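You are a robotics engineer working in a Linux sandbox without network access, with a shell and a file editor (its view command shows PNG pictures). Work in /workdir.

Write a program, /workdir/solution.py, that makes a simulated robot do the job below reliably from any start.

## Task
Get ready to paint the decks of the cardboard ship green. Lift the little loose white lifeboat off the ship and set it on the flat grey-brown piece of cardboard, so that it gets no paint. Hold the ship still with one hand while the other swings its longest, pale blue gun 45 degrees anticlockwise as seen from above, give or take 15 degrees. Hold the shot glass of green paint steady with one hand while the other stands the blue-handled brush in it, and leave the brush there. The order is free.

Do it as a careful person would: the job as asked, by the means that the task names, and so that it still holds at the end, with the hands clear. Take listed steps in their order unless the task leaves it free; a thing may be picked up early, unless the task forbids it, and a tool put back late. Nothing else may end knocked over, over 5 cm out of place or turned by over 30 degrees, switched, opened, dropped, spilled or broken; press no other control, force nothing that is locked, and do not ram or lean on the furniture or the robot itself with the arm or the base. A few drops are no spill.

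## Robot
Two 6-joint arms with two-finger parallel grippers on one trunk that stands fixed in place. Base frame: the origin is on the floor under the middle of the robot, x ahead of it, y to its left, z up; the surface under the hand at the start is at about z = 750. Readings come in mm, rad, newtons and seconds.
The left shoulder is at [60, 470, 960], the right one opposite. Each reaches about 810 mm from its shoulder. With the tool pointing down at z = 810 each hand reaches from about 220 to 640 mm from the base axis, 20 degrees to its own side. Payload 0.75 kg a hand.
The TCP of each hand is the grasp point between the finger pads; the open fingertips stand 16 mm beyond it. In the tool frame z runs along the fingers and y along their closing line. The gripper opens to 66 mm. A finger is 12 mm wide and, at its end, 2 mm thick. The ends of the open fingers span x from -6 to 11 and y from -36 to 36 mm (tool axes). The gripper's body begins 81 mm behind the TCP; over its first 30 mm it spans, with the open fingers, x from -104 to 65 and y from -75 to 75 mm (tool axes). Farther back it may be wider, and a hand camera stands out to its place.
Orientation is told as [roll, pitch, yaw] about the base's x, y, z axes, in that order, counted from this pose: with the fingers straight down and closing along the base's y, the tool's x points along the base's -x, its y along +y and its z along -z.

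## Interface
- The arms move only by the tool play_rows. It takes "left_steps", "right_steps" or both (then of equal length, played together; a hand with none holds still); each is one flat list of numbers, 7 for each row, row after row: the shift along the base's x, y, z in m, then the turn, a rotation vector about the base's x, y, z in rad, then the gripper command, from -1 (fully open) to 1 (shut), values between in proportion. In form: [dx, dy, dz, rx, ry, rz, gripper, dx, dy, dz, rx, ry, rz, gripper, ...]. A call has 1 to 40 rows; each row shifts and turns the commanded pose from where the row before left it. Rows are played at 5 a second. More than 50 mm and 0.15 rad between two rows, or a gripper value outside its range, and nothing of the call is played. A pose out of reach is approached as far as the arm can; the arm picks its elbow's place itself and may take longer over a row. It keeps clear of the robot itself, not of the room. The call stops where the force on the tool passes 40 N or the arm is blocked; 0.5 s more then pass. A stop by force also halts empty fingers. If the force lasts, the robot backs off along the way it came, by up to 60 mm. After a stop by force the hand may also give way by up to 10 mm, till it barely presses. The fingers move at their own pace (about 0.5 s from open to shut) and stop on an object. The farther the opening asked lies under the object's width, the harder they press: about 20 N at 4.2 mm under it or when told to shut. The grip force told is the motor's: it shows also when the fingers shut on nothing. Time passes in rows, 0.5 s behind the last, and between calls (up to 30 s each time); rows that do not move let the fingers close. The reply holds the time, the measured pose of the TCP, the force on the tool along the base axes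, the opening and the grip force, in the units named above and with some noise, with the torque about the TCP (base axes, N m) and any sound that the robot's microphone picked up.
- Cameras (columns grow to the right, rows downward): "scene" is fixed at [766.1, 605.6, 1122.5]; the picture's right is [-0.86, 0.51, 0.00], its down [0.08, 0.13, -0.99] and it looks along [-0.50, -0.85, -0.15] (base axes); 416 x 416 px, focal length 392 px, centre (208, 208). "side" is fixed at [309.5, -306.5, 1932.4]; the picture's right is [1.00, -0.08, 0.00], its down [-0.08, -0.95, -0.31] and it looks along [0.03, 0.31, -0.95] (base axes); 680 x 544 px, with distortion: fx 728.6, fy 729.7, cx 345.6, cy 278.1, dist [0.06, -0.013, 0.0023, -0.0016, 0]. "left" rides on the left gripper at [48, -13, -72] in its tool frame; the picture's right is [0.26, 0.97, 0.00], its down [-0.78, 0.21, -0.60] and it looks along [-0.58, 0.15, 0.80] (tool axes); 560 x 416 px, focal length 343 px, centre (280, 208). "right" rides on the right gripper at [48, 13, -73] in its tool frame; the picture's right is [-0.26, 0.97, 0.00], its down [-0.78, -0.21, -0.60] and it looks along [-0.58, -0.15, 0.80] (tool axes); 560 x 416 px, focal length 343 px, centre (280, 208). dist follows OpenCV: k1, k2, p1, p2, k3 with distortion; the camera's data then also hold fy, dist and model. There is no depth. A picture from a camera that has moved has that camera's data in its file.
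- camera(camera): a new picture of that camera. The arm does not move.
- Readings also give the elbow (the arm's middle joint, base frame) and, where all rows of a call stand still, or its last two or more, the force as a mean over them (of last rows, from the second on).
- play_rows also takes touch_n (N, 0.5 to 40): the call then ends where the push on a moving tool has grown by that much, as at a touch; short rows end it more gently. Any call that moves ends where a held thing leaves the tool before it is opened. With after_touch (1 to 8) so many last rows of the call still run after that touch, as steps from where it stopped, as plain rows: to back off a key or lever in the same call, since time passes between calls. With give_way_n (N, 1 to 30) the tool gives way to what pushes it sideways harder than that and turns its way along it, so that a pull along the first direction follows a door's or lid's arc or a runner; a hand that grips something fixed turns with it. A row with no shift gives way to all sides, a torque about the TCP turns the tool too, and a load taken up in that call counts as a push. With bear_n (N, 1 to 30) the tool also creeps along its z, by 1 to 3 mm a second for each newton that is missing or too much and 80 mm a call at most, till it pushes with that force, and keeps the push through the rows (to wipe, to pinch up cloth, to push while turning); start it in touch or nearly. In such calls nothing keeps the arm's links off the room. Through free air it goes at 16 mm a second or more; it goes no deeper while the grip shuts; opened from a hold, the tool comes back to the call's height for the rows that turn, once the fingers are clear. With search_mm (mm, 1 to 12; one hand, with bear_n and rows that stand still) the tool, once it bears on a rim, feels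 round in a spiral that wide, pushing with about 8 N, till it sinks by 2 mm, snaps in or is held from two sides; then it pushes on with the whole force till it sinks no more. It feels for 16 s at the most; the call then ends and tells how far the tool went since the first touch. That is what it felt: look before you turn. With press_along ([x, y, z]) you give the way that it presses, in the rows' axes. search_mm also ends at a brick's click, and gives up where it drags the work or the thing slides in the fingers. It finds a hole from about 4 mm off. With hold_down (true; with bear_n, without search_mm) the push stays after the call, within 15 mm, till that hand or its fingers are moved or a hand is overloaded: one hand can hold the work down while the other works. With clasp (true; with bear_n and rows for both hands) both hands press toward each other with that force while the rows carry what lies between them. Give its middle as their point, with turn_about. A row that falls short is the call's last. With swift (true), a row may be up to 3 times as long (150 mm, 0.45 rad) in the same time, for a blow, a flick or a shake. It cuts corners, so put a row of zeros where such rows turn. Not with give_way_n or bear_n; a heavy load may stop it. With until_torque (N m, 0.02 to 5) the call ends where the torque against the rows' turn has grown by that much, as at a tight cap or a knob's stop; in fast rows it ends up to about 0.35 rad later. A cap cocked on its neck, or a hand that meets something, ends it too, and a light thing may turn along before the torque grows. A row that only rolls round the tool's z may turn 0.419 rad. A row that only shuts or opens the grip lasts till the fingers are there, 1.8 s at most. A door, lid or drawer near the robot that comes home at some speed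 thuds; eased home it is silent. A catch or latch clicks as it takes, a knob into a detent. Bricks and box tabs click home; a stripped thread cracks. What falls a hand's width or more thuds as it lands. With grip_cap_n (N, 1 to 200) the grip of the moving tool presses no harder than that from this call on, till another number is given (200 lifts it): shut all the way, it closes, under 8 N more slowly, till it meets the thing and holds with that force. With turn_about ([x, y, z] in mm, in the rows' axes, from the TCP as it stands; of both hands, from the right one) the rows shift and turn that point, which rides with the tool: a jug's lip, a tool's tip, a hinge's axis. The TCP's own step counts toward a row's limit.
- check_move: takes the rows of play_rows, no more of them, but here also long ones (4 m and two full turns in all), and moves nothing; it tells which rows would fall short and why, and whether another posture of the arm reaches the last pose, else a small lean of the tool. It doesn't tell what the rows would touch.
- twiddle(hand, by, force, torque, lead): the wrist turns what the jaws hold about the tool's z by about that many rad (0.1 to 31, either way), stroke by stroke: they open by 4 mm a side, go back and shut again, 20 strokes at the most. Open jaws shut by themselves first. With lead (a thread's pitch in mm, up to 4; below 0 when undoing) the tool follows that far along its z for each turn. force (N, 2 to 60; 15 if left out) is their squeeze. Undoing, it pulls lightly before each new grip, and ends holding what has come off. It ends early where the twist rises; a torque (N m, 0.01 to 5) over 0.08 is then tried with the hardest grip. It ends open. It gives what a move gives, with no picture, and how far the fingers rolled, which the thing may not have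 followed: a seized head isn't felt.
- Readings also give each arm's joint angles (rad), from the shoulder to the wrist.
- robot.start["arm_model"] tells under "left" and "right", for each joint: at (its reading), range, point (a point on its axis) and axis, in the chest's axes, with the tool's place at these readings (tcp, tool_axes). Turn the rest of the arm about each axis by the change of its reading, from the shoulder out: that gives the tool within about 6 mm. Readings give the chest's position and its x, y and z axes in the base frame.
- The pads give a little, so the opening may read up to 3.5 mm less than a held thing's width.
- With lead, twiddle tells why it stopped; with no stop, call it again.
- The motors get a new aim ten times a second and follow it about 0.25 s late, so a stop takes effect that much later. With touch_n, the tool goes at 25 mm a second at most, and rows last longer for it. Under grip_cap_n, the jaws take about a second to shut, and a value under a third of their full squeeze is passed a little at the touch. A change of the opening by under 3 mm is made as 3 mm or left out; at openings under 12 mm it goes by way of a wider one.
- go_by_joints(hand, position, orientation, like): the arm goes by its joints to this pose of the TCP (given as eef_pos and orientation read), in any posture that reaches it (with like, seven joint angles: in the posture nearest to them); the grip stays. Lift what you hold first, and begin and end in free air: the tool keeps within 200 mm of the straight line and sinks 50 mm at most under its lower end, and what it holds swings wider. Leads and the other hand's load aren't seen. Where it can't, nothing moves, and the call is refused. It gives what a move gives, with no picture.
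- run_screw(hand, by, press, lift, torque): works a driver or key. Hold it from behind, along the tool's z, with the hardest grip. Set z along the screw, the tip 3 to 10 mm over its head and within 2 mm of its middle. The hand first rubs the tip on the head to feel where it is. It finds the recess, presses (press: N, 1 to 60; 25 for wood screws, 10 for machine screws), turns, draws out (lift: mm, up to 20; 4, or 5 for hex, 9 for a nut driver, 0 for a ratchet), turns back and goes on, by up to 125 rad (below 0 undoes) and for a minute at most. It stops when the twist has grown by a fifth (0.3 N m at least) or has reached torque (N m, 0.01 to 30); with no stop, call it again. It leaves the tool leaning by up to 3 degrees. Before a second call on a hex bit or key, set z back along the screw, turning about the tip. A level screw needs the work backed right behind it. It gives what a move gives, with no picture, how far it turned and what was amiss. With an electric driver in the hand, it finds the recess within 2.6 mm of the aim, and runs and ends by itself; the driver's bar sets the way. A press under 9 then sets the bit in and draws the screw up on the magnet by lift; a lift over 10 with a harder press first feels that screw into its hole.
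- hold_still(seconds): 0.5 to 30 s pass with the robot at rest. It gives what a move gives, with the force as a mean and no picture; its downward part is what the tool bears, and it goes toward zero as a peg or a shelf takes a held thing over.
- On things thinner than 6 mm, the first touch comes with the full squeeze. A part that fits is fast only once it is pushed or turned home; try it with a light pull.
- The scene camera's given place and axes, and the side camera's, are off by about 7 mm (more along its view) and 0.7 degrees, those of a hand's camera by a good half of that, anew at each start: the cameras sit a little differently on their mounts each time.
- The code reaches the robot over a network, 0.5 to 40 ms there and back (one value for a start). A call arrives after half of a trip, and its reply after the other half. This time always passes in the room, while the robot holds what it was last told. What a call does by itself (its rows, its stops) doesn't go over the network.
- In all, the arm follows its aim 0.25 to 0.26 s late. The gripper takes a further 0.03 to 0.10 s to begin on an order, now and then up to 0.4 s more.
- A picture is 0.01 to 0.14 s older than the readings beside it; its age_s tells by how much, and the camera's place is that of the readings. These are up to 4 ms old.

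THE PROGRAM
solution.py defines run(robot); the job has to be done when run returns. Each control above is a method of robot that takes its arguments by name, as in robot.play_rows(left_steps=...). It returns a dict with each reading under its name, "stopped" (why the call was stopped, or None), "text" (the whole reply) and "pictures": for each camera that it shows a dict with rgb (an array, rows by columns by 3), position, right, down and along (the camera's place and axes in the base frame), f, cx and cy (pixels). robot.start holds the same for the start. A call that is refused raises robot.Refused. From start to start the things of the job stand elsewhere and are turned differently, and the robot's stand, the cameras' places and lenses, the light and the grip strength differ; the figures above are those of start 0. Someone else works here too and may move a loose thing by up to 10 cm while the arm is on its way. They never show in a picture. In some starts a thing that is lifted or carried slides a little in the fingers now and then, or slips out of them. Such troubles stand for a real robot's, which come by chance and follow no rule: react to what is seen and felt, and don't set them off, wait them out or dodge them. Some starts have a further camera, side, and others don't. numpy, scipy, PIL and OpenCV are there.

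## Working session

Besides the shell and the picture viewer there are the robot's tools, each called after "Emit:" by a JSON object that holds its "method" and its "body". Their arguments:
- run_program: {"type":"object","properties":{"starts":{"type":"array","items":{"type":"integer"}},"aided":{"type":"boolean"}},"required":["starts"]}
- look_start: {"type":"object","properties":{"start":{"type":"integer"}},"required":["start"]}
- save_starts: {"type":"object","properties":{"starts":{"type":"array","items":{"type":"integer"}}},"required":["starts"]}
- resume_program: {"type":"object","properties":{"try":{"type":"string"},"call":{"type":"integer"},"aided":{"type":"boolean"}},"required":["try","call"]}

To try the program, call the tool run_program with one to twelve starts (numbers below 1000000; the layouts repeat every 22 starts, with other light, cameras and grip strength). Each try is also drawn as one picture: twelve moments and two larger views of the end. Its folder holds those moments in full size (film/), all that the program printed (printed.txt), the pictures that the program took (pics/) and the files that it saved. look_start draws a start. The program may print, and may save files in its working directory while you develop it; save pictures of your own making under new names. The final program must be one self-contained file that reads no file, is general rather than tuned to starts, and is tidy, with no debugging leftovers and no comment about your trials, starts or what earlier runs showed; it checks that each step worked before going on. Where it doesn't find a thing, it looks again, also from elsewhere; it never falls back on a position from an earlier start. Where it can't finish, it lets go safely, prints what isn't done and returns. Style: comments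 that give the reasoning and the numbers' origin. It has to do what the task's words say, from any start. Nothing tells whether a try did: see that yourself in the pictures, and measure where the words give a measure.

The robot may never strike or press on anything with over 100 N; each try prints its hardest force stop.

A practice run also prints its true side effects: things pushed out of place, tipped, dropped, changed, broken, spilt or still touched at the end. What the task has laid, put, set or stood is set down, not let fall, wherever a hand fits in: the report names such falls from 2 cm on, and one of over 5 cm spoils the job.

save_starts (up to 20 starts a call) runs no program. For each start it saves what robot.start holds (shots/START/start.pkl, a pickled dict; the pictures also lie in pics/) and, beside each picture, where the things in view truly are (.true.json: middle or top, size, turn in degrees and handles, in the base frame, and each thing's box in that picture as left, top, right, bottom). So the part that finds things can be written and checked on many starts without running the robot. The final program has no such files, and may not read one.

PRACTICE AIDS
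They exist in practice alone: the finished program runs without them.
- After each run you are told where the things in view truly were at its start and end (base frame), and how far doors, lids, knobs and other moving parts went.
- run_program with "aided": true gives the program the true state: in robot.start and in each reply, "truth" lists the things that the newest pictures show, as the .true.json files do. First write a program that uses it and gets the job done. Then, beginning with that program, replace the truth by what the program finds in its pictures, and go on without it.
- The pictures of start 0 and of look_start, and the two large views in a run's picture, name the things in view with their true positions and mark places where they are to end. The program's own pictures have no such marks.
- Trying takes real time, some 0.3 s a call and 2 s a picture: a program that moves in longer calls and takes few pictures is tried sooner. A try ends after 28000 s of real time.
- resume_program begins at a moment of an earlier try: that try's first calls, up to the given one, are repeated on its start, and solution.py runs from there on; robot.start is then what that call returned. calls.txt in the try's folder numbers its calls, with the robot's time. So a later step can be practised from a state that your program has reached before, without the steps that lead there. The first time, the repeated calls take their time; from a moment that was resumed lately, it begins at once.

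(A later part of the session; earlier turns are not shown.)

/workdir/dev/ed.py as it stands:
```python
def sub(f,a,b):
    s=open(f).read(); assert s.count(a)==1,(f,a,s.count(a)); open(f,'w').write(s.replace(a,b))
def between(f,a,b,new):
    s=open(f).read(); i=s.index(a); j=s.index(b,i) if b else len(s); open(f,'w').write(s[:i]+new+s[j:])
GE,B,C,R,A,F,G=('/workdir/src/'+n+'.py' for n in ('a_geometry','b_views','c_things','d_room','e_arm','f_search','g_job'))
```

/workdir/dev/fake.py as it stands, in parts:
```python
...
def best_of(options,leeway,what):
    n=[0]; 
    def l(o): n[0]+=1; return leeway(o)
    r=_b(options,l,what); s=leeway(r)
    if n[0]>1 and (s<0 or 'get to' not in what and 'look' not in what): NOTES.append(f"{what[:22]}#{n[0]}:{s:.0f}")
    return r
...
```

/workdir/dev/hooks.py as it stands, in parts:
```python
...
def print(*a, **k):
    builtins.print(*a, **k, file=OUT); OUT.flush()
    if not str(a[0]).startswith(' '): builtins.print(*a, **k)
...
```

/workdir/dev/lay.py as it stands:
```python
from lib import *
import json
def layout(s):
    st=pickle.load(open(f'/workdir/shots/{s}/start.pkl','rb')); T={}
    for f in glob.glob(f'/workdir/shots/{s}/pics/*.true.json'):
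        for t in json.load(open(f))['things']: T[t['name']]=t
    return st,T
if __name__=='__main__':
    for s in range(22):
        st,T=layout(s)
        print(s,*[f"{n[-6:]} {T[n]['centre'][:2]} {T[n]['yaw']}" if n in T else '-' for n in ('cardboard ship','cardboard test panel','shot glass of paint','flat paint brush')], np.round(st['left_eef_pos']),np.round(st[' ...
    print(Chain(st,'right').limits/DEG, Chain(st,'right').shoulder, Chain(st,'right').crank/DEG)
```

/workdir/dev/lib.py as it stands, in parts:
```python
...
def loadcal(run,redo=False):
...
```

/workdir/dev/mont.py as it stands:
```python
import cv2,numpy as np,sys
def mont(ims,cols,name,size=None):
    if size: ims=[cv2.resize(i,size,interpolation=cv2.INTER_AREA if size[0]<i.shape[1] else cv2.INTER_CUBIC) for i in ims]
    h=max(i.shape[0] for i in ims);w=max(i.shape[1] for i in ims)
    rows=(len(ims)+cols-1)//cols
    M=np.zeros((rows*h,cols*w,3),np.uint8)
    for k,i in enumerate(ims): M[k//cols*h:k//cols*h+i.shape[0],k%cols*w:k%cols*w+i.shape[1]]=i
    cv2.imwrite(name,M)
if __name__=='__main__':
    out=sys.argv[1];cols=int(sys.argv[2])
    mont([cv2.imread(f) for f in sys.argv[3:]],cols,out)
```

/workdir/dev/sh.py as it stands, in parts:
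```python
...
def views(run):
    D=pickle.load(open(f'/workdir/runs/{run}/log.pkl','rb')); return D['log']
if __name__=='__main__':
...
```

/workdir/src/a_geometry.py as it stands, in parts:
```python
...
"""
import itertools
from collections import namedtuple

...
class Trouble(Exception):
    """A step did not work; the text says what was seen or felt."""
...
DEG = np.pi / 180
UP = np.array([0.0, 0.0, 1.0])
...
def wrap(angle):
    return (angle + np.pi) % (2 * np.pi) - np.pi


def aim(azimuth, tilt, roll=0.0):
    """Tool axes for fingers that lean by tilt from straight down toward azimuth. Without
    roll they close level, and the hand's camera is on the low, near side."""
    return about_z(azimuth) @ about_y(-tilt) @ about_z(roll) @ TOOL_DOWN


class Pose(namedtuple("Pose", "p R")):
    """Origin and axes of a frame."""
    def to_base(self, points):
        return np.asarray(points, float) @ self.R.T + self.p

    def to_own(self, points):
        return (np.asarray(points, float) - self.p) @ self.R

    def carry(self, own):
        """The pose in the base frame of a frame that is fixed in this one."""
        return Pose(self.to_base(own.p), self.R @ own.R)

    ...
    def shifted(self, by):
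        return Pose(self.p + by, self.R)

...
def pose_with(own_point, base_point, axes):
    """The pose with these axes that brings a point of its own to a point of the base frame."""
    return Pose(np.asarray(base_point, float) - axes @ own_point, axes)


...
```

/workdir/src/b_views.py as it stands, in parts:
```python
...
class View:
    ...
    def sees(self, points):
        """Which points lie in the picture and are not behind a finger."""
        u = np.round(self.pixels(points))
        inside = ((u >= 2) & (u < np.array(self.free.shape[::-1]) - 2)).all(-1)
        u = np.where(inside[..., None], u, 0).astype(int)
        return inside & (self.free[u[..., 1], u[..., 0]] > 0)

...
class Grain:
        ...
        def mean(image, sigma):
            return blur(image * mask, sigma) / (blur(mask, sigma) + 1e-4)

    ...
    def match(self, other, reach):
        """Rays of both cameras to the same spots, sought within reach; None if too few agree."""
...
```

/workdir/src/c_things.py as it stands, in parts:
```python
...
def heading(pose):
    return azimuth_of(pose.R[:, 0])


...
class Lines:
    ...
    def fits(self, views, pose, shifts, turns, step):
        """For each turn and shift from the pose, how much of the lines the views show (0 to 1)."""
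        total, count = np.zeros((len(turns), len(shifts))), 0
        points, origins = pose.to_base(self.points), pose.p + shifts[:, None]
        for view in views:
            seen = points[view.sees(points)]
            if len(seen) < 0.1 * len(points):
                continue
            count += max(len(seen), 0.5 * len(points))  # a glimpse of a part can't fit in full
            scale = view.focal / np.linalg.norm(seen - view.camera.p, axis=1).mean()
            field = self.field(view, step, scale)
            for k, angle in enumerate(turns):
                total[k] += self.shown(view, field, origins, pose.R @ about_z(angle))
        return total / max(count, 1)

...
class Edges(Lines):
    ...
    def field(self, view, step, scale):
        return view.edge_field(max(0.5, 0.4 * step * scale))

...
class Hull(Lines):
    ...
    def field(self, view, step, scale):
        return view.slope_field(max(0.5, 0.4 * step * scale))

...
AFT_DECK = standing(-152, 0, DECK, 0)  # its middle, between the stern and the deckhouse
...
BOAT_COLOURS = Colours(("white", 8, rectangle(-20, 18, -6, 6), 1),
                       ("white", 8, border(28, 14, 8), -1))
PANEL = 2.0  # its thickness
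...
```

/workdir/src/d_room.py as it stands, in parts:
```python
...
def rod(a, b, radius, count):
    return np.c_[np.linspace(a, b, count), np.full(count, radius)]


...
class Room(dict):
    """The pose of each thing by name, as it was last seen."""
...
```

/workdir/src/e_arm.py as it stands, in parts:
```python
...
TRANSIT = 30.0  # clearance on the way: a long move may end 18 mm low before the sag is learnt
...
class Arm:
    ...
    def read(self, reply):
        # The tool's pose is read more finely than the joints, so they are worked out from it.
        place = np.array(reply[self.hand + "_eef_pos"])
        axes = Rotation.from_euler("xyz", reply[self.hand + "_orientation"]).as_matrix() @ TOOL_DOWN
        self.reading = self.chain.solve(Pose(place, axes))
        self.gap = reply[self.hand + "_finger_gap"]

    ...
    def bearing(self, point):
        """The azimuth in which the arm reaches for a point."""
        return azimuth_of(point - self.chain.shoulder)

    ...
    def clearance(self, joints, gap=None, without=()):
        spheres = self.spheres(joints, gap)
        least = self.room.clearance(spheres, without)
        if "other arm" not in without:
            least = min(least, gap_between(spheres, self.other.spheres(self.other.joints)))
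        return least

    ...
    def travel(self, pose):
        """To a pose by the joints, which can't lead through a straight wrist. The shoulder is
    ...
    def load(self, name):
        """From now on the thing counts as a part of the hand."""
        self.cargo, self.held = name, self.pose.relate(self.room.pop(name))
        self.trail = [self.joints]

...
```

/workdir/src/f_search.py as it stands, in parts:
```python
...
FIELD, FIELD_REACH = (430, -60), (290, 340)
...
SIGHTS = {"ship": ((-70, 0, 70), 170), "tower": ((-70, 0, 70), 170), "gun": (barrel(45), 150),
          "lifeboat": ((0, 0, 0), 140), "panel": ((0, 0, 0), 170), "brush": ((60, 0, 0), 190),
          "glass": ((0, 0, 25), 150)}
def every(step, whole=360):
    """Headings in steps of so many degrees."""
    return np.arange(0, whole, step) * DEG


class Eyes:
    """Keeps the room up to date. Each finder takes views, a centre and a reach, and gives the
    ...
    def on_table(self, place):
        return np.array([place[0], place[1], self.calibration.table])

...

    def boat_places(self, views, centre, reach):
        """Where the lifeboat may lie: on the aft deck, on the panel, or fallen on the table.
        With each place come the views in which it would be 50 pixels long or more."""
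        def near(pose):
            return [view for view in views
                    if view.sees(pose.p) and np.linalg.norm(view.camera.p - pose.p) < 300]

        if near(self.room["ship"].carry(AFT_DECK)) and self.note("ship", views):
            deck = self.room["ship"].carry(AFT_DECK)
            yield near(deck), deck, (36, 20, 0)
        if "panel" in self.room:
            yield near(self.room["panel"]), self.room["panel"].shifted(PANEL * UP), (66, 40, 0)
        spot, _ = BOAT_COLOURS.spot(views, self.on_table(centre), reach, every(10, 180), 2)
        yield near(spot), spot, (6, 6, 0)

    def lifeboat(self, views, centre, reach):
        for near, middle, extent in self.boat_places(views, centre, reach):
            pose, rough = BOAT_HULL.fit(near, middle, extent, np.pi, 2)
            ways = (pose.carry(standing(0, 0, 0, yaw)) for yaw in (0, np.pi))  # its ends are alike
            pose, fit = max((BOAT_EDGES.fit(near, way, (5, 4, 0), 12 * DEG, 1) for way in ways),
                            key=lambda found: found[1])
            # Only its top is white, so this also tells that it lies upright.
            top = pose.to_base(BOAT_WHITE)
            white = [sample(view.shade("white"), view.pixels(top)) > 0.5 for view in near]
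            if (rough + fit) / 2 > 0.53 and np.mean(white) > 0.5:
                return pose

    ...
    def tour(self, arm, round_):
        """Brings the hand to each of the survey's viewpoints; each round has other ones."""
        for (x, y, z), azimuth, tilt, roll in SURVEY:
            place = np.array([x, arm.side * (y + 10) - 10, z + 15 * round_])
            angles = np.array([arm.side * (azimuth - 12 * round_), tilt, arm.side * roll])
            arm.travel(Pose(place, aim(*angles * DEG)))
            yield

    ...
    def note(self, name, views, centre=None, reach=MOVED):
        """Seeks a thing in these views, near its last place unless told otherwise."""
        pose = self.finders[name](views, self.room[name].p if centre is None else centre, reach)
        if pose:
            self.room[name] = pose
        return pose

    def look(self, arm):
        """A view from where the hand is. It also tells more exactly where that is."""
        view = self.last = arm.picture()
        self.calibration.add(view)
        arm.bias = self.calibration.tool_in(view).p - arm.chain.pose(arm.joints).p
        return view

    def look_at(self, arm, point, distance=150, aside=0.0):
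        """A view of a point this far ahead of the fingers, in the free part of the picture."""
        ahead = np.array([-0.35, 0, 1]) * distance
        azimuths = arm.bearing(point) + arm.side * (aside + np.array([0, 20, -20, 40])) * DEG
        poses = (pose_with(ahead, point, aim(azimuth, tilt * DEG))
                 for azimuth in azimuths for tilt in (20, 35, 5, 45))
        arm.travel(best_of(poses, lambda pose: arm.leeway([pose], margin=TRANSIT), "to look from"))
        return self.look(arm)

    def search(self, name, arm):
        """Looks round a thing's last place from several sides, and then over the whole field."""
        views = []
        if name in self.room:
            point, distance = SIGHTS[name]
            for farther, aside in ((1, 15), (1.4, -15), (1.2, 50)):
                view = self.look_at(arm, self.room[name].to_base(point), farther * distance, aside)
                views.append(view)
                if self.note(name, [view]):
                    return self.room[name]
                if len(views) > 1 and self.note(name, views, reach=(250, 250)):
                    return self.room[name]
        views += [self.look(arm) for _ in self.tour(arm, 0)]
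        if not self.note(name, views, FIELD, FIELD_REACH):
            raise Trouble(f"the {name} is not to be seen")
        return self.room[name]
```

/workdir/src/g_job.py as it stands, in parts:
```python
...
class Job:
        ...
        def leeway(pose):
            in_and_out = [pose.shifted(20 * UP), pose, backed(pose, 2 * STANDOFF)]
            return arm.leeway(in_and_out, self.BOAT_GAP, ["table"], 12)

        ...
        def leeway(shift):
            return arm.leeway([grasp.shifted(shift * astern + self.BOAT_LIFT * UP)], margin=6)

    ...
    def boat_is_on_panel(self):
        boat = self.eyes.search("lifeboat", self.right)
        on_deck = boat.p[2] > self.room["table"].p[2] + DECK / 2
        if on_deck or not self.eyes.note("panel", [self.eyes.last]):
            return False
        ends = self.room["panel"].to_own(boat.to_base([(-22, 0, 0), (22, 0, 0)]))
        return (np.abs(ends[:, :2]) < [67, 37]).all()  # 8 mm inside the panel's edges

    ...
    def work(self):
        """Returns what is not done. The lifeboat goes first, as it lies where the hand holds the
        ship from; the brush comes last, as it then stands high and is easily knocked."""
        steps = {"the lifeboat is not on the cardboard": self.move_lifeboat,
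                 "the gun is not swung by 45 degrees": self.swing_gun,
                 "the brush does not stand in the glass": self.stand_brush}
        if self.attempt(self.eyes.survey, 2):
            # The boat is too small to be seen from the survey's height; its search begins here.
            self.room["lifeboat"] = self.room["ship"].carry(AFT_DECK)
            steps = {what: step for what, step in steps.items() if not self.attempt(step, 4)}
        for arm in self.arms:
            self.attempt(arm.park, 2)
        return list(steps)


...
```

View /workdir/view/a.png

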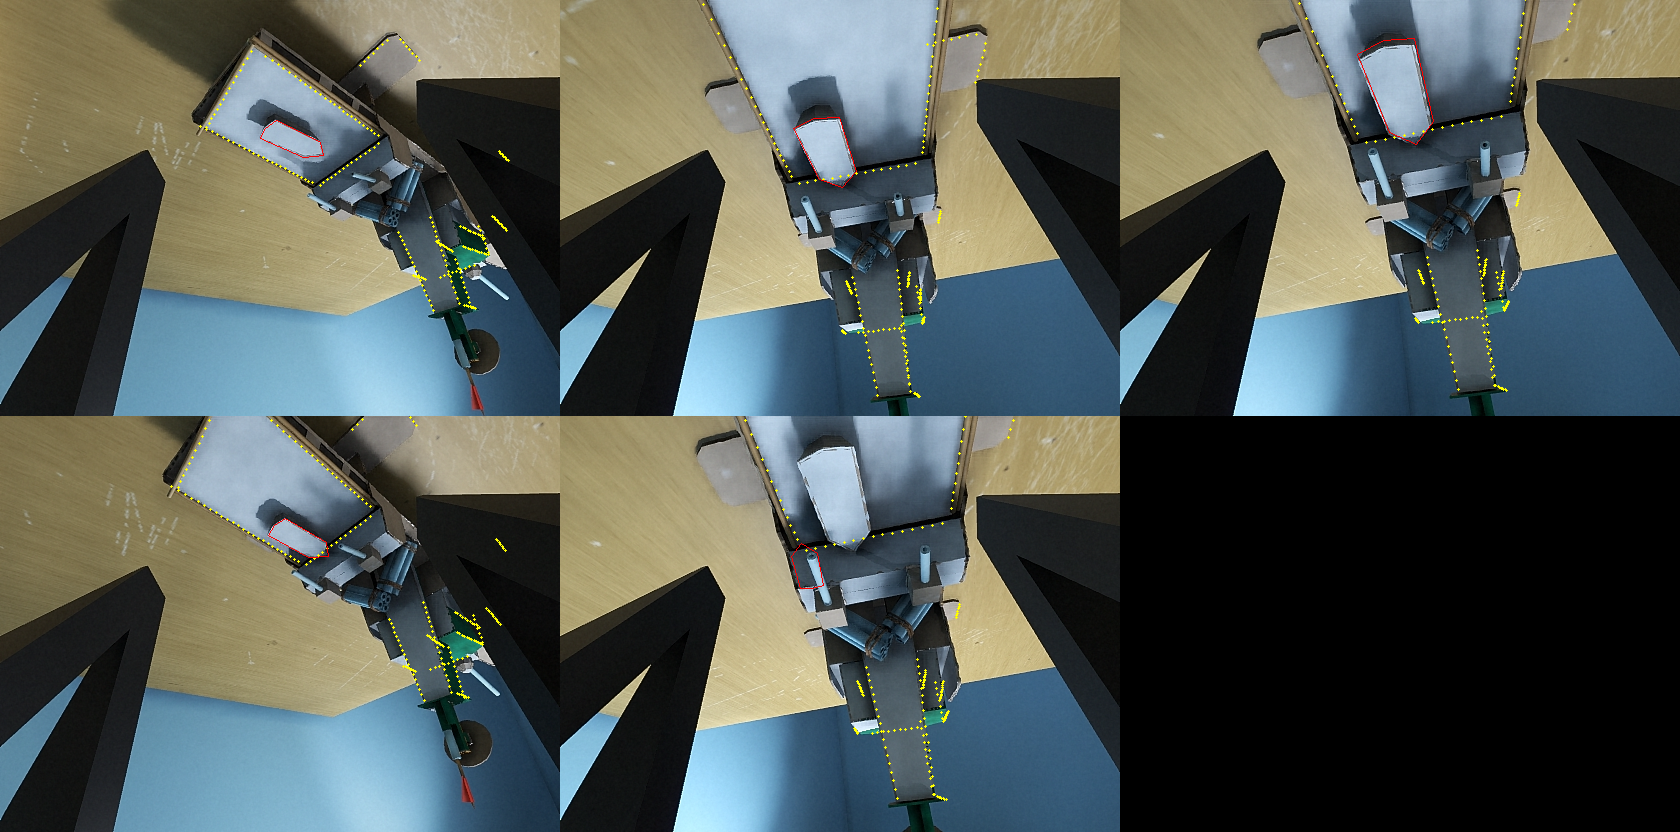

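```bash
cd /workdir; cp -r src dev/src_022; cd dev; cat > y1.py <<'EOF'
from ed import *
sub(C,'''        points, origins = pose.to_base(self.points), pose.p + shifts[:, None]
        for view in views:
            seen = points[view.sees(points)]
            if len(seen) < 0.1 * len(points):
                continue
            count += max(len(seen), 0.5 * len(points))  # a glimpse of a part can't fit in full
''','''        origins, size = pose.p + shifts[:, None], len(self.points)
        points = origins + self.points @ pose.R.T
        for view in views:
            seen = max(map(np.ndarray.__getitem__, points, view.sees(points)), key=len)
            if len(seen) < 0.1 * size:
                continue
            count += max(len(seen), 0.5 * size)  # a glimpse of a part can't fit in full
''')
sub(C,'''            seen = max(map(np.ndarray.__getitem__, points, view.sees(points)), key=len)
''','''            seen = max((at[inside] for at, inside in zip(points, view.sees(points))), key=len)
''')
between(F,'    def boat_places(self','    def lifeboat(self','''    def boat_places(self, views, centre, reach):
        """Where the lifeboat may lie: on the aft deck, on the panel, or fallen on the table. Each
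        place is given by the views that show some of it, its middle and half its size."""
        def shows(view, point):  # from so near that the boat would be 50 pixels long
            return (view.sees(point) and np.linalg.norm(view.camera.p - point) < 300
                    and self.room.clearance(rod(view.camera.p, point, 0, 30)) > 0)

        def place(middle, half_x, half_y):
            points = middle.to_base([(x, 0, 10) for x in (-half_x, 0, half_x)])
            near = [view for view in views if any(shows(view, point) for point in points)]
            return near, middle, (half_x, half_y, 0)

        near, *_ = place(self.room["ship"].carry(AFT_DECK), 36, 20)
        if near and self.note("ship", views):
            yield place(self.room["ship"].carry(AFT_DECK), 36, 20)
        if "panel" in self.room:
            yield place(self.room["panel"].shifted(PANEL * UP), 66, 40)
        spot, _ = BOAT_COLOURS.spot(views, self.on_table(centre), reach, every(10, 180), 2)
        yield place(spot, 6, 6)

''')
between(F,'    def look_at(self',None,'''    def viewpoints(self, arm, point, distance):
        """Poses that have a point about this far ahead of the fingers, in the free part of the
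        picture: one from each of three sides, as far as there is room."""
        for farther, aside in ((1, 15), (1.4, -15), (1.2, 50)):
            ahead = np.array([-0.35, 0, 1]) * farther * distance
            azimuths = arm.bearing(point) + arm.side * (aside + np.array([0, 20, -20, 40])) * DEG
            poses = (pose_with(ahead, point, aim(azimuth, tilt * DEG))
                     for azimuth in azimuths for tilt in (20, 35, 5, 45))
            with contextlib.suppress(Trouble):
                yield best_of(poses, lambda pose: arm.leeway([pose], margin=TRANSIT), "to look")

    def search(self, name, arm, *elsewhere):
        """Looks round a thing's last place and any others given, then over the whole field."""
        point, distance = SIGHTS[name]
        for place in filter(None, [self.room.get(name), *elsewhere]):
            views = []
            for pose in self.viewpoints(arm, place.to_base(point), distance):
                arm.travel(pose)
                views.append(self.look(arm))
                if self.note(name, views[-1:], place.p):
                    return self.room[name]
                if len(views) > 1 and self.note(name, views, place.p, (250, 250)):
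                    return self.room[name]
        if not self.note(name, [self.look(arm) for _ in self.tour(arm, 0)], FIELD, FIELD_REACH):
            raise Trouble(f"the {name} is not to be seen")
        return self.room[name]
''')
sub(GE,'import itertools\n','import contextlib\nimport itertools\n')
sub(G,'''        boat = self.eyes.search("lifeboat", self.right)
''','''        deck = self.room["ship"].carry(AFT_DECK)
        boat = self.eyes.search("lifeboat", self.right, deck, self.room["panel"])
''')
sub(G,'''            # The boat is too small to be seen from the survey's height; its search begins here.
            self.room["lifeboat"] = self.room["ship"].carry(AFT_DECK)
''','')
EOF
python y1.py; grep -n look_at ../src/*.py *.py | head; cat fake.py
```

```text
solution_014.py:1146:    def look_at(self, arm, point, distance=150, aside=0.0):
solution_014.py:1160:                views.append(self.look_at(arm, self.room[name].to_base(point), farther * distance, aside))
y1.py:40:between(F,'    def look_at(self',None,'''    def viewpoints(self, arm, point, distance):
from lay import *
import traceback,time
class Fake:
    Refused=KeyError
    def __init__(s,st):
        s.start=st; s.P={}; s.gap={}; s.hold={'left':0,'right':0}; s.t=0; s.calls=0
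        for h in ('left','right'):
            s.P[h]=Pose(np.array(st[h+'_eef_pos'],float),Rotation.from_euler('xyz',st[h+'_orientation']).as_matrix()@TOOL_DOWN); s.gap[h]=66
    def reply(s):
        r={'stopped':None}
        for h,P in s.P.items():
            r[h+'_eef_pos']=P.p; r[h+'_orientation']=Rotation.from_matrix(P.R@TOOL_DOWN).as_euler('xyz'); r[h+'_finger_gap']=s.gap[h]
        return r
    def play_rows(s,**k):
        s.calls+=1
        for h in s.P:
            if h+'_steps' in k:
                for r in np.reshape(k[h+'_steps'],(-1,7)):
                    s.P[h]=Pose(s.P[h].p+r[:3]*1000,turn(r[3:6])@s.P[h].R); s.gap[h]=max(s.hold[h],33*(1-r[6])); s.t+=.2
        s.t+=.5
        return s.reply()
    def hold_still(s,seconds): return s.reply()
Arm.LEAD=np.zeros(6)
def setup(s,rng=None):
    st,T=layout(s); rb=Fake(st); job=Job(rb); room=job.room
    def P(n,z,dy=0): c=T[n]['centre']; return standing(c[0],c[1],750+z,T[n]['yaw']*DEG+dy)
    true=dict(ship=P('cardboard ship',0,np.pi),panel=P('cardboard test panel',0),glass=P('shot glass of paint',0),brush=P('flat paint brush',3.6))
    sh=true['ship']; true['gun']=Pose(sh.to_base(GUN_PIVOT),sh.R); true['tower']=sh
    true['lifeboat']=Pose(sh.to_base([-152,-1,50]),about_z(6*DEG)@sh.R)
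    if rng: true['lifeboat']=Pose(sh.to_base([rng.uniform(-180,-125),rng.uniform(-12,12),50]),about_z(rng.uniform(-20,20)*DEG)@sh.R)
    E=job.eyes
    for n in list(E.finders): E.finders[n]=(lambda n: lambda *a: true[n])(n)
    Arm.picture=lambda self: None
    E.look=lambda arm: None
    for a in job.arms:
        a.other.park(); list(E.tour(a,0))
    job.left.park(); room['lifeboat']=true['lifeboat']
    E.brush_turn=lambda *a: 0; E.brush_shift=lambda *a: np.zeros(3)
    for n in ('ship','gun','panel','glass','brush'): room[n]=true[n]
    W={'lifeboat':14,'ship':20,'glass':41,'brush':6}
    so=job.shut_on
    def shut(arm,name,*a): rb.hold[arm.hand]=W[name]; so(arm,name,*a); rb.hold[arm.hand]=0; rb.keep=name; rb.hold[arm.hand]=W[name]
    job.shut_on=shut
    sg=Arm.set_gap
    def setg(arm):
        def f(gap,**o):
            if gap>0 and arm.cargo=="lifeboat": true['lifeboat']=standing(*arm.pose.p[:2],752,0)
            if gap>0 and arm.cargo=='brush': true['brush']=arm.pose.carry(arm.held)
            if gap>0: rb.hold[arm.hand]=0
            if gap==13: rb.sw=True
            if gap==26 and getattr(rb,'sw',0): true['gun']=Pose(true['gun'].p,about_z(45*DEG)@true['gun'].R); rb.sw=False
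            sg(arm,gap,**o)
        return f
    for a in job.arms: a.set_gap=setg(a)
    return job,rb,true
NOTES=[]
_b=best_of
def best_of(options,leeway,what):
    n=[0]; 
    def l(o): n[0]+=1; return leeway(o)
    r=_b(options,l,what); s=leeway(r)
    if n[0]>1 and (s<0 or 'get to' not in what and 'look' not in what): NOTES.append(f"{what[:22]}#{n[0]}:{s:.0f}")
    return r
import lib; lib.best_of=best_of
if __name__=='__main__':
    steps=sys.argv[1].split(',')
    for s in (map(int,sys.argv[2].split(',')) if len(sys.argv)>2 and sys.argv[2]!='all' else range(22)):
        NOTES.clear(); t=time.time()
        try:
            job,rb,true=setup(s,np.random.default_rng(s) if len(sys.argv)>3 else None)
            for n in steps: getattr(job,n)()
            for a in job.arms: a.park()
        except Trouble as e: NOTES.append('FAIL '+str(e)+' @'+' '.join(f.name for f in traceback.extract_tb(e.__traceback__)[1:-2]))
        print(s,'%.0fs %d calls cpu%.1f'%(rb.t,rb.calls,time.time()-t),*dict.fromkeys(NOTES),sep=' | ')
```

```bash
cd /workdir/dev; python - <<'EOF'
from ed import *
sub(F,'''        point, distance = SIGHTS[name]
        for place in filter(None, [self.room.get(name), *elsewhere]):
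            views = []
''','''        views, (point, distance) = [], SIGHTS[name]
        for place in filter(None, [self.room.get(name), *elsewhere]):
''')
sub(F,'''        if not self.note(name, [self.look(arm) for _ in self.tour(arm, 0)], FIELD, FIELD_REACH):
''','''        views += [self.look(arm) for _ in self.tour(arm, 0)]
        if not self.note(name, views, FIELD, FIELD_REACH):
''')
EOF
cat > y2.py <<'EOF'
from lib import *
import re,time
FITS=[]
for cls,name in ((Lines,'fit'),(Colours,'spot')):
    def wrapit(f,name):
        def g(self,*a,**k):
            r=f(self,*a,**k); FITS.append(f'{name[0]}{r[1]:.2f}'); return r
        return g
    setattr(cls,name,wrapit(getattr(cls,name),name))
for run in sys.argv[2:]:
    cal,V,D=loadcal(run); L=D['log']
    for line in open(f'/workdir/runs/{run}/dev.txt'):
        m=re.match(r' (\d+):(\w+) (.*)',line)
        if not m or m[2] not in sys.argv[1].split(','): continue
        k=int(m[1]); room=Room({n:Pose(*p) for n,p in L[k]['room'].items()})
        E=Eyes([],cal,room); old=room.get(m[2]); FITS.clear(); t=time.time()
        r=E.note(m[2],[V[k]])
        print(run,k,m[2],'OLD',m[3][-44:],'NEW',*FITS[-3:],'NONE' if not r else f'd{old.to_own(r.p)[:2].round(1)} {wrap(heading(r)-heading(old))/DEG:.0f}','%.1fs'%(time.time()-t),flush=True)
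EOF
python -W ignore y2.py lifeboat 022_start75; ls ../runs/02[12]_*/cal.pkl | wc -l
```

```text
022_start75 12 lifeboat OLD f0.73 f0.61 f0.50 d[-1.7 -0.2] 5 NEW f0.67 f0.47 f0.61 d[-2.6  0.3] 6 0.7s
022_start75 13 lifeboat OLD f0.90 f0.79 f0.71 d[ 24.8 -10.7] -1 NEW f0.91 f0.80 f0.71 d[ 24.2 -10.9] -1 1.0s
022_start75 14 lifeboat OLD .00 f0.00 f0.00 s0.72 f0.43 f0.42 f0.40 NONE NEW f0.89 f0.81 f0.66 d[ 1.5 -0.6] 0 0.7s
022_start75 15 lifeboat OLD f0.70 f0.64 f0.81 d[ 1.9 -0. ] -0 NEW f0.70 f0.64 f0.81 d[ 1.4 -0. ] -0 0.6s
022_start75 16 lifeboat OLD 0 s0.68 f0.61 f0.59 f0.59 d[ 87.  -37.1] 170 NEW f0.90 f0.85 f0.65 d[-0.4 -0.5] -1 0.7s
3
```

```bash
cd /workdir/dev; (python -W ignore y2.py lifeboat $(for s in 69 70 71 72 73 74 76 77 78 79 80; do echo 022_start$s; done) > o0.txt 2>&1 &  python -W ignore y2.py lifeboat $(for s in $(seq 57 68); do echo 021_start$s; done) > o1.txt 2>&1; wait); cat o0.txt o1.txt | cut -c1-150
```

```text
022_start69 12 lifeboat OLD f0.72 f0.49 f0.56 d[-2.5  1.4] 6 NEW f0.72 f0.56 f0.49 d[-1.8  3.7] 6 0.8s
022_start69 13 lifeboat OLD f0.69 f0.57 f0.38 d[-0.1  1.6] 1 NEW f0.70 f0.57 f0.38 d[1.3 2.8] 1 0.8s
022_start69 14 lifeboat OLD f0.60 f0.62 f0.89 d[-2.4 -2.8] 0 NEW f0.63 f0.88 f0.62 d[-2.  -2.4] 0 2.4s
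022_start70 12 lifeboat OLD f0.71 f0.50 f0.62 d[-1.4 -0.6] 6 NEW f0.70 f0.50 f0.61 d[-1.6 -0.8] 6 0.7s
022_start70 13 lifeboat OLD f0.70 f0.53 f0.38 d[-0.2  0.2] 2 NEW f0.70 f0.52 f0.39 d[-0.4 -0.2] 2 0.7s
022_start70 14 lifeboat OLD 0.32 s0.99 f0.49 f0.89 f0.62 d[-0.1 -2.1] -0 NEW f0.49 f0.89 f0.62 d[-0.2 -2.1] -0 2.6s
022_start71 12 lifeboat OLD f0.75 f0.61 f0.49 d[-0.9 -0.4] 9 NEW f0.76 f0.62 f0.49 d[-0.5 -0.6] 9 0.7s
022_start71 13 lifeboat OLD f0.93 f0.85 f0.67 d[22.3 -5.8] 1 NEW f0.93 f0.86 f0.67 d[23.4 -6.2] 1 0.7s
022_start71 14 lifeboat OLD f0.87 f0.81 f0.61 d[-0.5 -0.2] 0 NEW f0.87 f0.81 f0.61 d[ 0.4 -0.3] 1 0.7s
022_start71 15 lifeboat OLD f0.73 f0.62 f0.84 d[ 1.  -1.5] 0 NEW f0.74 f0.84 f0.62 d[ 1.7 -2.1] 1 2.4s
022_start72 12 lifeboat OLD f0.76 f0.62 f0.49 d[-0.3 -1.2] 6 NEW f0.76 f0.62 f0.49 d[ 0.3 -1.8] 9 0.7s
022_start72 13 lifeboat OLD f0.70 f0.55 f0.41 d[-0.4  1.3] 1 NEW f0.70 f0.57 f0.40 d[0.3 1. ] 1 0.7s
022_start72 14 lifeboat OLD f0.55 f0.88 f0.63 d[-0.9 -1.1] 1 NEW f0.55 f0.88 f0.63 d[-0.9 -1.1] 1 1.7s
022_start73 12 lifeboat OLD f0.75 f0.61 f0.52 d[-1.2 -0.7] 5 NEW f0.74 f0.51 f0.61 d[-1.4 -0.5] 4 0.6s
022_start73 13 lifeboat OLD f0.69 f0.55 f0.39 d[-0.3  0.1] 3 NEW f0.69 f0.55 f0.39 d[-0.3  0.1] 3 0.5s
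022_start73 14 lifeboat OLD f0.57 f0.90 f0.62 d[-0.  -1.3] 1 NEW f0.57 f0.89 f0.62 d[ 0.3 -0.9] 1 1.7s
022_start74 12 lifeboat OLD f0.73 f0.62 f0.51 d[-1.  -0.7] 5 NEW f0.72 f0.61 f0.51 d[-2.5 -0.4] 5 0.5s
022_start74 13 lifeboat OLD f0.70 f0.55 f0.41 d[-1.   1.1] 3 NEW f0.66 f0.55 f0.42 d[-2.2  0.4] 2 0.5s
022_start74 14 lifeboat OLD f0.77 f0.61 f0.84 d[-0.4 -0.5] 1 NEW f0.80 f0.84 f0.60 d[-1.5 -0.1] -0 1.6s
022_start76 12 lifeboat OLD f0.75 f0.52 f0.60 d[-1.3 -0.9] 4 NEW f0.75 f0.52 f0.59 d[-0.9 -1.4] 4 0.5s
022_start76 13 lifeboat OLD f0.73 f0.54 f0.41 d[ 0.7 -0.8] 4 NEW f0.72 f0.53 f0.40 d[ 0.7 -1.1] 4 0.7s
022_start76 14 lifeboat OLD f0.81 f0.61 f0.85 d[ 0.4 -0.5] 1 NEW f0.81 f0.61 f0.85 d[ 0.4 -0.3] -0 1.7s
022_start77 12 lifeboat OLD f0.74 f0.51 f0.63 d[-0.6 -1. ] 10 NEW f0.75 f0.63 f0.53 d[ 0.1 -1. ] 10 0.6s
022_start77 13 lifeboat OLD f0.73 f0.58 f0.40 d[-1.1  1.1] -4 NEW f0.74 f0.57 f0.40 d[-0.3  1. ] -4 0.7s
022_start77 14 lifeboat OLD f0.72 f0.64 f0.87 d[-0.3  0.5] 0 NEW f0.72 f0.87 f0.64 d[0.5 0.4] -0 1.8s
022_start78 12 lifeboat OLD f0.77 f0.68 f0.55 d[-1.5 -0.3] 8 NEW f0.78 f0.69 f0.56 d[-1.2 -0.5] 8 0.7s
022_start78 13 lifeboat OLD f0.72 f0.58 f0.40 d[-0.2  1.5] -3 NEW f0.72 f0.59 f0.41 d[0.1 1.4] -3 0.6s
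022_start78 14 lifeboat OLD f0.76 f0.87 f0.64 d[ 0.4 -1.2] 1 NEW f0.76 f0.86 f0.64 d[ 0.4 -1.5] 1 1.8s
022_start79 12 lifeboat OLD f0.76 f0.64 f0.53 d[-1.2 -1. ] 7 NEW f0.76 f0.64 f0.53 d[-1.2 -1.3] 7 0.7s
022_start79 13 lifeboat OLD f0.75 f0.55 f0.41 d[0.7 1.2] 2 NEW f0.75 f0.55 f0.41 d[0.1 1.5] -1 0.7s
022_start79 14 lifeboat OLD f0.66 f0.61 f0.85 d[-0.7 -2.1] 0 NEW f0.66 f0.61 f0.85 d[-1.1 -2. ] 0 1.9s
022_start80 12 lifeboat OLD f0.79 f0.67 f0.56 d[-1.2 -0.3] 5 NEW f0.79 f0.68 f0.56 d[-2.   0.4] 5 0.7s
022_start80 13 lifeboat OLD f0.77 f0.61 f0.43 d[-0.1  1.7] 1 NEW f0.77 f0.61 f0.44 d[-0.6  2.2] 2 0.7s
022_start80 14 lifeboat OLD f0.81 f0.65 f0.86 d[ 0.  -1.8] -1 NEW f0.81 f0.65 f0.87 d[-0.7 -2.3] -1 2.2s
021_start57 12 lifeboat OLD f0.76 f0.66 f0.57 d[-1.2 -0.4] 6 NEW f0.76 f0.66 f0.57 d[-0.7 -0.1] 6 0.8s
021_start57 13 lifeboat OLD f0.78 f0.61 f0.40 d[0.1 1.8] -0 NEW f0.78 f0.61 f0.41 d[0.4 2.1] -0 0.8s
021_start57 14 lifeboat OLD f0.63 f0.63 f0.85 d[ 1.6 -2.4] -0 NEW f0.65 f0.85 f0.63 d[ 1.2 -2. ] 0 2.4s
021_start58 12 lifeboat OLD f0.78 f0.69 f0.56 d[-1.5 -0.5] 7 NEW f0.78 f0.70 f0.56 d[-1.2 -0.4] 7 0.6s
021_start58 13 lifeboat OLD f0.73 f0.54 f0.40 d[-1.8  2.6] -2 NEW f0.74 f0.55 f0.40 d[-1.6  2.3] -0 0.6s
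021_start58 14 lifeboat OLD f0.79 f0.63 f0.87 d[ 0.1 -0.6] -0 NEW f0.79 f0.87 f0.63 d[ 0.1 -1.3] -0 2.2s
021_start59 12 lifeboat OLD f0.76 f0.64 f0.52 d[-1.3 -0.7] 5 NEW f0.76 f0.64 f0.53 d[-1.8 -0.7] 5 0.7s
021_start59 13 lifeboat OLD f0.75 f0.53 f0.37 d[-0.4  1.1] 1 NEW f0.75 f0.54 f0.37 d[-1.   0.9] 2 0.7s
021_start59 14 lifeboat OLD f0.79 f0.63 f0.86 d[-0.9  2.5] 1 NEW f0.79 f0.63 f0.86 d[-1.2  2.3] 1 2.1s
021_start60 12 lifeboat OLD f0.78 f0.65 f0.51 d[-1.5 -0.5] 6 NEW f0.74 f0.51 f0.65 d[-1.3 -0.8] 7 0.7s
021_start60 13 lifeboat OLD f0.73 f0.52 f0.40 d[0.5 0.8] 0 NEW f0.73 f0.52 f0.45 d[0.5 0. ] 3 0.8s
021_start60 14 lifeboat OLD 0.31 s0.94 f0.52 f0.64 f0.90 d[-0.5 -0.8] -1 NEW f0.52 f0.64 f0.91 d[-1.2  0.1] -1 1.9s
021_start61 12 lifeboat OLD f0.78 f0.66 f0.54 d[-1.  -1.1] 7 NEW f0.77 f0.66 f0.54 d[-1.5 -0.9] 7 0.5s
021_start61 13 lifeboat OLD f0.75 f0.57 f0.39 d[-0.3  0.8] 0 NEW f0.74 f0.55 f0.39 d[-0.7  1.1] -0 0.6s
021_start61 14 lifeboat OLD f0.71 f0.88 f0.63 d[1.2 0.8] 1 NEW f0.71 f0.88 f0.63 d[1.2 0.5] 0 1.6s
021_start62 12 lifeboat OLD f0.79 f0.69 f0.56 d[-0.9 -0.3] 5 NEW f0.79 f0.69 f0.56 d[-0.5 -0.4] 5 0.7s
021_start62 13 lifeboat OLD f0.75 f0.55 f0.45 d[-0.6  0.9] 1 NEW f0.75 f0.56 f0.45 d[-0.1  0.9] 1 0.6s
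021_start62 14 lifeboat OLD f0.79 f0.65 f0.87 d[0.7 1.3] -0 NEW f0.79 f0.65 f0.87 d[0.9 1. ] 1 1.6s
021_start63 12 lifeboat OLD f0.69 f0.51 f0.63 d[-0.6 -0.3] 7 NEW f0.77 f0.62 f0.51 d[-0.5  0.1] 6 0.6s
021_start63 13 lifeboat OLD f0.68 f0.53 f0.40 d[-0.1  0. ] 2 NEW f0.68 f0.53 f0.40 d[0.2 0.3] 2 0.6s
021_start63 14 lifeboat OLD .37 f0.31 s0.99 f0.51 f0.88 f0.61 d[1. 1.] 0 NEW f0.51 f0.88 f0.60 d[1.2 1.3] 1 1.8s
021_start64 12 lifeboat OLD f0.75 f0.62 f0.51 d[-1.2 -0.7] 11 NEW f0.71 f0.51 f0.61 d[-1.4 -0.2] 7 0.6s
021_start64 13 lifeboat OLD f0.71 f0.60 f0.43 d[0.  1.7] -2 NEW f0.71 f0.59 f0.52 d[0.4 2.4] -4 0.6s
021_start64 14 lifeboat OLD f0.80 f0.84 f0.58 d[ 0.3 -4.9] 0 NEW f0.80 f0.84 f0.58 d[ 0.3 -4.4] 0 1.8s
021_start65 12 lifeboat OLD f0.76 f0.60 f0.48 d[-0.4 -0.8] 4 NEW f0.75 f0.59 f0.47 d[ 0.6 -1.1] 6 0.7s
021_start65 13 lifeboat OLD f0.72 f0.58 f0.37 d[-0.   1.3] 3 NEW f0.71 f0.56 f0.37 d[0.5 1.7] 4 0.7s
021_start65 14 lifeboat OLD f0.71 f0.62 f0.87 d[ 0.5 -0.4] 1 NEW f0.71 f0.87 f0.62 d[0.3 0.4] 1 2.1s
021_start66 12 lifeboat OLD f0.75 f0.52 f0.65 d[-1.6  0.3] 4 NEW f0.77 f0.65 f0.52 d[-2.5  0. ] 4 0.7s
021_start66 13 lifeboat OLD f0.72 f0.53 f0.41 d[-0.  -0.8] 2 NEW f0.72 f0.53 f0.41 d[-0.9 -0.9] 2 0.7s
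021_start66 14 lifeboat OLD f0.58 f0.90 f0.63 d[-2.6 -1.1] 0 NEW f0.59 f0.90 f0.63 d[-3.4 -1.2] 0 2.1s
021_start67 12 lifeboat OLD f0.75 f0.63 f0.51 d[-1.3  0.1] 5 NEW f0.74 f0.62 f0.51 d[-1.5  0.3] 5 0.7s
021_start67 13 lifeboat OLD f0.68 f0.53 f0.42 d[ 0.3 -0.7] 2 NEW f0.66 f0.53 f0.42 d[0.1 0.1] 2 0.7s
021_start67 14 lifeboat OLD f0.78 f0.59 f0.86 d[ 0.2 -0.6] 0 NEW f0.77 f0.59 f0.85 d[-0.1  0.7] 0 2.2s
021_start68 12 lifeboat OLD f0.72 f0.52 f0.64 d[-0.8 -0.7] 6 NEW f0.72 f0.52 f0.63 d[-0.6 -0.4] 6 0.6s
021_start68 13 lifeboat OLD f0.92 f0.81 f0.61 d[22.2 -1.4] 1 NEW f0.92 f0.80 f0.61 d[22.2 -1.1] 1 0.6s
021_start68 14 lifeboat OLD f0.87 f0.78 f0.58 d[ 0.2 -0.3] -0 NEW f0.87 f0.78 f0.55 d[0.  0.1] -1 0.6s
021_start68 15 lifeboat OLD f0.70 f0.61 f0.84 d[0.5 0.5] 1 NEW f0.70 f0.84 f0.61 d[0.6 1. ] 2 1.6s
```

```bash
cd /workdir/dev; grep -h "brush_shift\|brush_turn" ../runs/02[12]_*/dev.txt | paste - - | cut -c1-100 | head -30; cat ../runs/022_start78/dev.txt | tail -32; cat x5.py
```

```text
 22:brush_turn 0.5	 23:brush_shift f0.41 [-2.8 -0.3  1.3]
 22:brush_turn -0.7	 23:brush_shift f0.41 [-1.5 -0.7  0.4]
 23:brush_turn 1.0	 24:brush_shift f0.52 [-1.7  0.4  0.7]
 22:brush_turn 1.1	 23:brush_shift f0.44 [-2.4  1.9  1.1]
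 22:brush_turn 1.2	 23:brush_shift f0.50 [-2.3 -0.4  1.2]
 22:brush_turn 0.8	 23:brush_shift f0.53 [-2.7 -0.7  1.3]
 22:brush_turn 1.3	 23:brush_shift f0.52 [-4.4 -0.3  2.2]
 23:brush_turn 1.1	 24:brush_shift f0.46 [-2.1 -0.4  0.9]
 22:brush_turn -0.1	 23:brush_shift f0.45 [-1.2 -0.7  0.9]
 22:brush_turn 1.0	 23:brush_shift f0.44 [-2.8  1.9  1.1]
 22:brush_turn 0.6	 23:brush_shift f0.48 [-2.  -0.4  1. ]
 23:brush_turn 0.8	 24:brush_shift f0.53 [ 0.7 -0.4 -0.3]
 22:brush_turn 0.5	 23:brush_shift f0.44 [-3.9  1.4  1.3]
 23:brush_turn 1.1	 24:brush_shift f0.48 [-0.5  1.1  0.6]
 23:brush_turn 1.1	 24:brush_shift f0.48 [0. 0. 0.]
 22:brush_turn -2.0	 23:brush_shift f0.45 [-3.6  1.1  1.2]
 22:brush_turn 0.0	 23:brush_shift f0.40 [-2.4 -0.7  1.2]
 22:brush_turn -3.8	 23:brush_shift f0.47 [-2.6  2.   1. ]
 24:brush_turn 0.3	 25:brush_shift f0.43 [-3.9  0.7  1.6]
 22:brush_turn 0.9	 23:brush_shift f0.30 [-6.7  1.9  3.2]
 22:brush_turn 0.1	 23:brush_shift f0.42 [-2.7 -0.   1.3]
 22:brush_turn -5.7	 27:brush_turn -5.1
 28:brush_shift f0.29 [-0.9  2.2  0.8]	 22:brush_turn -0.4
 23:brush_shift f0.46 [-1.8 -0.9  0.8]	 22:brush_turn -1.1
 23:brush_shift f0.48 [-3.3 -2.1  0.8]	
 approach right [-1.5 -0.4 -6.4] bias [0. 0. 0.] legs 1.0 0.5 1.2 1.5 1.5
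 hold ship 23.2
 17:gun f0.36 s0.36 f0.20 f0.79 f0.79 d[-1.3  1.4] -0
 approach left [-0.  -0.6 -0.9] bias [-0.2 -0.2 -0.1] legs 2.6 1.1 1.4 1.6 1.6
 18:gun f0.63 f0.72 f0.72 d[-0.8 -0.1] -2
 19:brush s0.59 f0.65 f0.81 d[-0.2  0.7] 0
 20:brush s0.54 f0.66 f0.75 d[ 3.  -0.6] 0
 approach right [ 0.4 -0.6 -0.6] bias [ 0.5 -0.2  0.1] legs 1.0 0.5 1.1 0.9 0.9
 hold brush 6.2
 hold brush 6.2
 21:glass s0.80 f0.77 d[-1.   1.5] 0
 approach left [ 0.5  1.  -0.9] bias [ 0.2 -0.1  0.2] legs 2.4 1.8 2.3 2.3 2.3
 hold glass 38.6
 hold brush 6.2
 22:brush_turn -5.7
 approach right [0.2 0.8 0.3] bias [ 0.1 -0.1 -0.1] legs 1.9 1.3 2.2 1.6 1.6
Trouble: the brush is not seen to enter the glass
 24:brush f0.19 s0.57 f0.65 f0.80 d[-3.3 -1.8] 0
 25:brush s0.53 f0.66 f0.78 d[ 1.5 -0.4] -0
 approach right [-0.7 -0.1 -0.1] bias [0.5 0.  0.1] legs 1.0 0.5 0.8 0.7 0.7
 hold brush 6.2
 hold brush 6.2
 26:glass s0.80 f0.77 d[ 2.2 -0.5] 0
 approach left [-0.1  1.3 -1.9] bias [ 0.1 -0.   0.1] legs 1.5 0.7 1.8 2.6 2.6
 hold glass 38.6
 hold brush 6.2
 27:brush_turn -5.1
 approach right [ 0.  -0.3 -2.1] bias [ 0.   0.  -0.1] legs 2.4 1.9 0.8 3.0 3.0
 28:brush_shift f0.29 [-0.9  2.2  0.8]
 approach right [ 2.5 -1.2  1.1] bias [ 0.   0.  -0.1] legs 2.6 1.8 1.5 3.5 3.5
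 30:brush f0.67 d[ 3.4 -8.1] 10
All steps are done and checked.
# collect brush_turn / brush_shift views of all runs with the same insertion scheme
from lib import *
import re
out=[]
for d in sorted(glob.glob('/workdir/runs/0[12][0-9]_start*')):
    run=os.path.basename(d)
    if int(run[:3])<17 or not os.path.exists(d+'/log.pkl'): continue
    txt=open(d+'/dev.txt').read()
    D=pickle.load(open(d+'/log.pkl','rb')); L=D['log']
    for m in re.finditer(r' (\d+):brush_turn.* (\S+)\n',txt):
        k=int(m[1]); e=L[k]
        out.append(dict(run=run,k=k,est=m[2],rgb=e['pic']['rgb'],nxt=L[k+1]['pic']['rgb'] if k+1<len(L) and L[k+1]['hand']=='left' else None))
pickle.dump(out,open('turn2.pkl','wb'))
print(len(out),sorted((float(o['est']),o['run']) for o in out if o['est']!='None')[:8])
sel=sorted((o for o in out if o['est']!='None'),key=lambda o:float(o['est']))
sel=sel[:6]+sel[-3:]+sel[30:33]
ims=[cv2.putText(cv2.resize((255*(o['rgb'][:170,200:350,::-1]/255.)**0.6).astype(np.uint8),None,fx=2.5,fy=2.5,interpolation=cv2.INTER_CUBIC),o['run']+' '+o['est'],(5,415),0,.6,(0,255,255),1) for o in sel]
mont(ims,4,'../view/a.png')
```

```bash
cd /workdir/dev; cat > y3.py <<'EOF'
import glob,re,numpy as np
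np.set_printoptions(precision=1,suppress=True,linewidth=200)
rows=[]
for f in sorted(glob.glob('/workdir/runs/02[12]_*/dev.txt')):
    L=open(f).read().split('\n')
    for i,l in enumerate(L):
        m=re.match(r' approach (\w+) \[(.*?)\] bias .* legs (.*)',l)
        if m:
            v=np.array(m[2].split(),float); legs=np.array(m[3].split(),float)
            rows.append((f.split('/')[-2],m[1],L[i-1].split()[0].split(':')[-1]+'>'+' '.join(L[i+1].split()[:2]).split(':')[-1][:12],legs[-1],np.linalg.norm(v),v))
c=[r for r in rows if r[3]>1.5]
print(len(rows),len(c),np.mean([r[3] for r in c]),np.mean([r[4] for r in c]))
for r in sorted(c,key=lambda r:-r[4])[:25]: print(r[0],r[1],r[2],r[3],'->',round(r[4],1),r[5])
print([ (r[3],round(r[4],1)) for r in sorted(c,key=lambda r:-r[3])[:20]])
EOF
python y3.py
cat > y4.py <<'EOF'
from lib import *
import re
ims=[]
for run,k in (('022_start78',23),('022_start78',28),('022_start76',23),('022_start74',23),('022_start77',23),('021_start63',23)):
    D=pickle.load(open(f'/workdir/runs/{run}/log.pkl','rb')); e=D['log'][k]
    ims.append(cv2.putText((255*(e['pic']['rgb'][:,:,::-1]/255.)**0.7).astype(np.uint8),f'{run} {k}',(5,15),0,.6,(0,255,255),1))
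mont(ims,3,'../view/a.png')
EOF
python y4.py
```

```text
97 32 2.2718749999999996 1.5081965975174862
022_start69 right hold>lifeboat f0. 4.0 -> 3.9 [1.2 2.  3.1]
022_start70 right brush_turn>brush_shift  3.3 -> 3.5 [-1.4 -1.2 -3. ]
022_start78 right brush_shift>brush f0.67 3.5 -> 3.0 [ 2.5 -1.2  1.1]
022_start77 right lifeboat>hold lifeboa 2.0 -> 2.4 [-1.7 -0.4 -1.6]
022_start78 left glass>hold glass 2.6 -> 2.3 [-0.1  1.3 -1.9]
022_start70 right brush_shift>brush f0.72 2.5 -> 2.2 [0.1 0.1 2.2]
022_start78 right brush_turn>brush_shift  3.0 -> 2.1 [ 0.  -0.3 -2.1]
022_start76 right brush_shift>brush f0.71 2.4 -> 2.0 [0.9 0.2 1.8]
022_start71 right lifeboat>hold lifeboa 2.7 -> 1.8 [-0.2  0.7 -1.7]
022_start80 right hold>lifeboat f0. 1.9 -> 1.8 [1.4 0.8 0.9]
022_start73 left glass>hold glass 2.0 -> 1.8 [-0.5  0.9 -1.5]
022_start77 right hold>lifeboat f0. 1.6 -> 1.7 [1.3 0.7 0.8]
022_start80 right brush_shift>brush f0.72 1.6 -> 1.6 [-1.3 -0.5  0.7]
022_start78 left glass>hold glass 2.3 -> 1.4 [ 0.5  1.  -0.9]
022_start75 right brush_turn>brush_shift  2.5 -> 1.4 [ 1.3 -0.1  0.4]
022_start72 right lifeboat>hold lifeboa 1.7 -> 1.3 [ 0.6  1.2 -0.1]
022_start70 left glass>hold glass 2.0 -> 1.3 [-0.   0.4 -1.2]
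022_start80 left glass>hold glass 2.0 -> 1.2 [-0.8  0.6 -0.6]
022_start78 left gun>gun f0.63 1.6 -> 1.1 [-0.  -0.6 -0.9]
022_start72 right brush_shift>brush f0.71 1.7 -> 1.0 [ 0.9 -0.5  0.2]
022_start71 right brush_shift>brush f0.73 3.0 -> 1.0 [-0.7 -0.6 -0.4]
022_start73 right hold>lifeboat f0. 2.4 -> 1.0 [ 0.3  0.5 -0.8]
022_start80 right brush_turn>brush_shift  3.2 -> 1.0 [ 0.8  0.3 -0.5]
022_start70 right hold>lifeboat f0. 1.6 -> 0.9 [-0.4  0.5 -0.7]
022_start73 right brush_shift>brush f0.71 1.9 -> 0.9 [ 0.9 -0.2 -0.2]
[(np.float64(4.0), np.float64(3.9)), (np.float64(3.5), np.float64(3.0)), (np.float64(3.3), np.float64(3.5)), (np.float64(3.2), np.float64(1.0)), (np.float64(3.0), np.float64(1.0)), (np.float64(3.0), np.float64(2.1)), (np.float64(2.7), np.float64(1.8)), (np.float64(2.7), np.float64(0.6)), (np.float64(2.6), np.float64(2.3)), (np.float64(2.5), np.float64(2.2)), (np.float64(2.5), np.float64(1.4)), (np.float64(2.4), np.float64(1.0)), (np.float64(2.4), np.float64(2.0)), (np.float64(2.3), np.float64(0.7)), (np.float64(2.3), np.float64(1.4)), (np.float64(2.0), np.float64(1.3)), (np.float64(2.0), np.float64(1.8)), (np.float64(2.0), np.float64(2.4)), (np.float64(2.0), np.float64(1.2)), (np.float64(1.9), np.float64(0.9))]
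```

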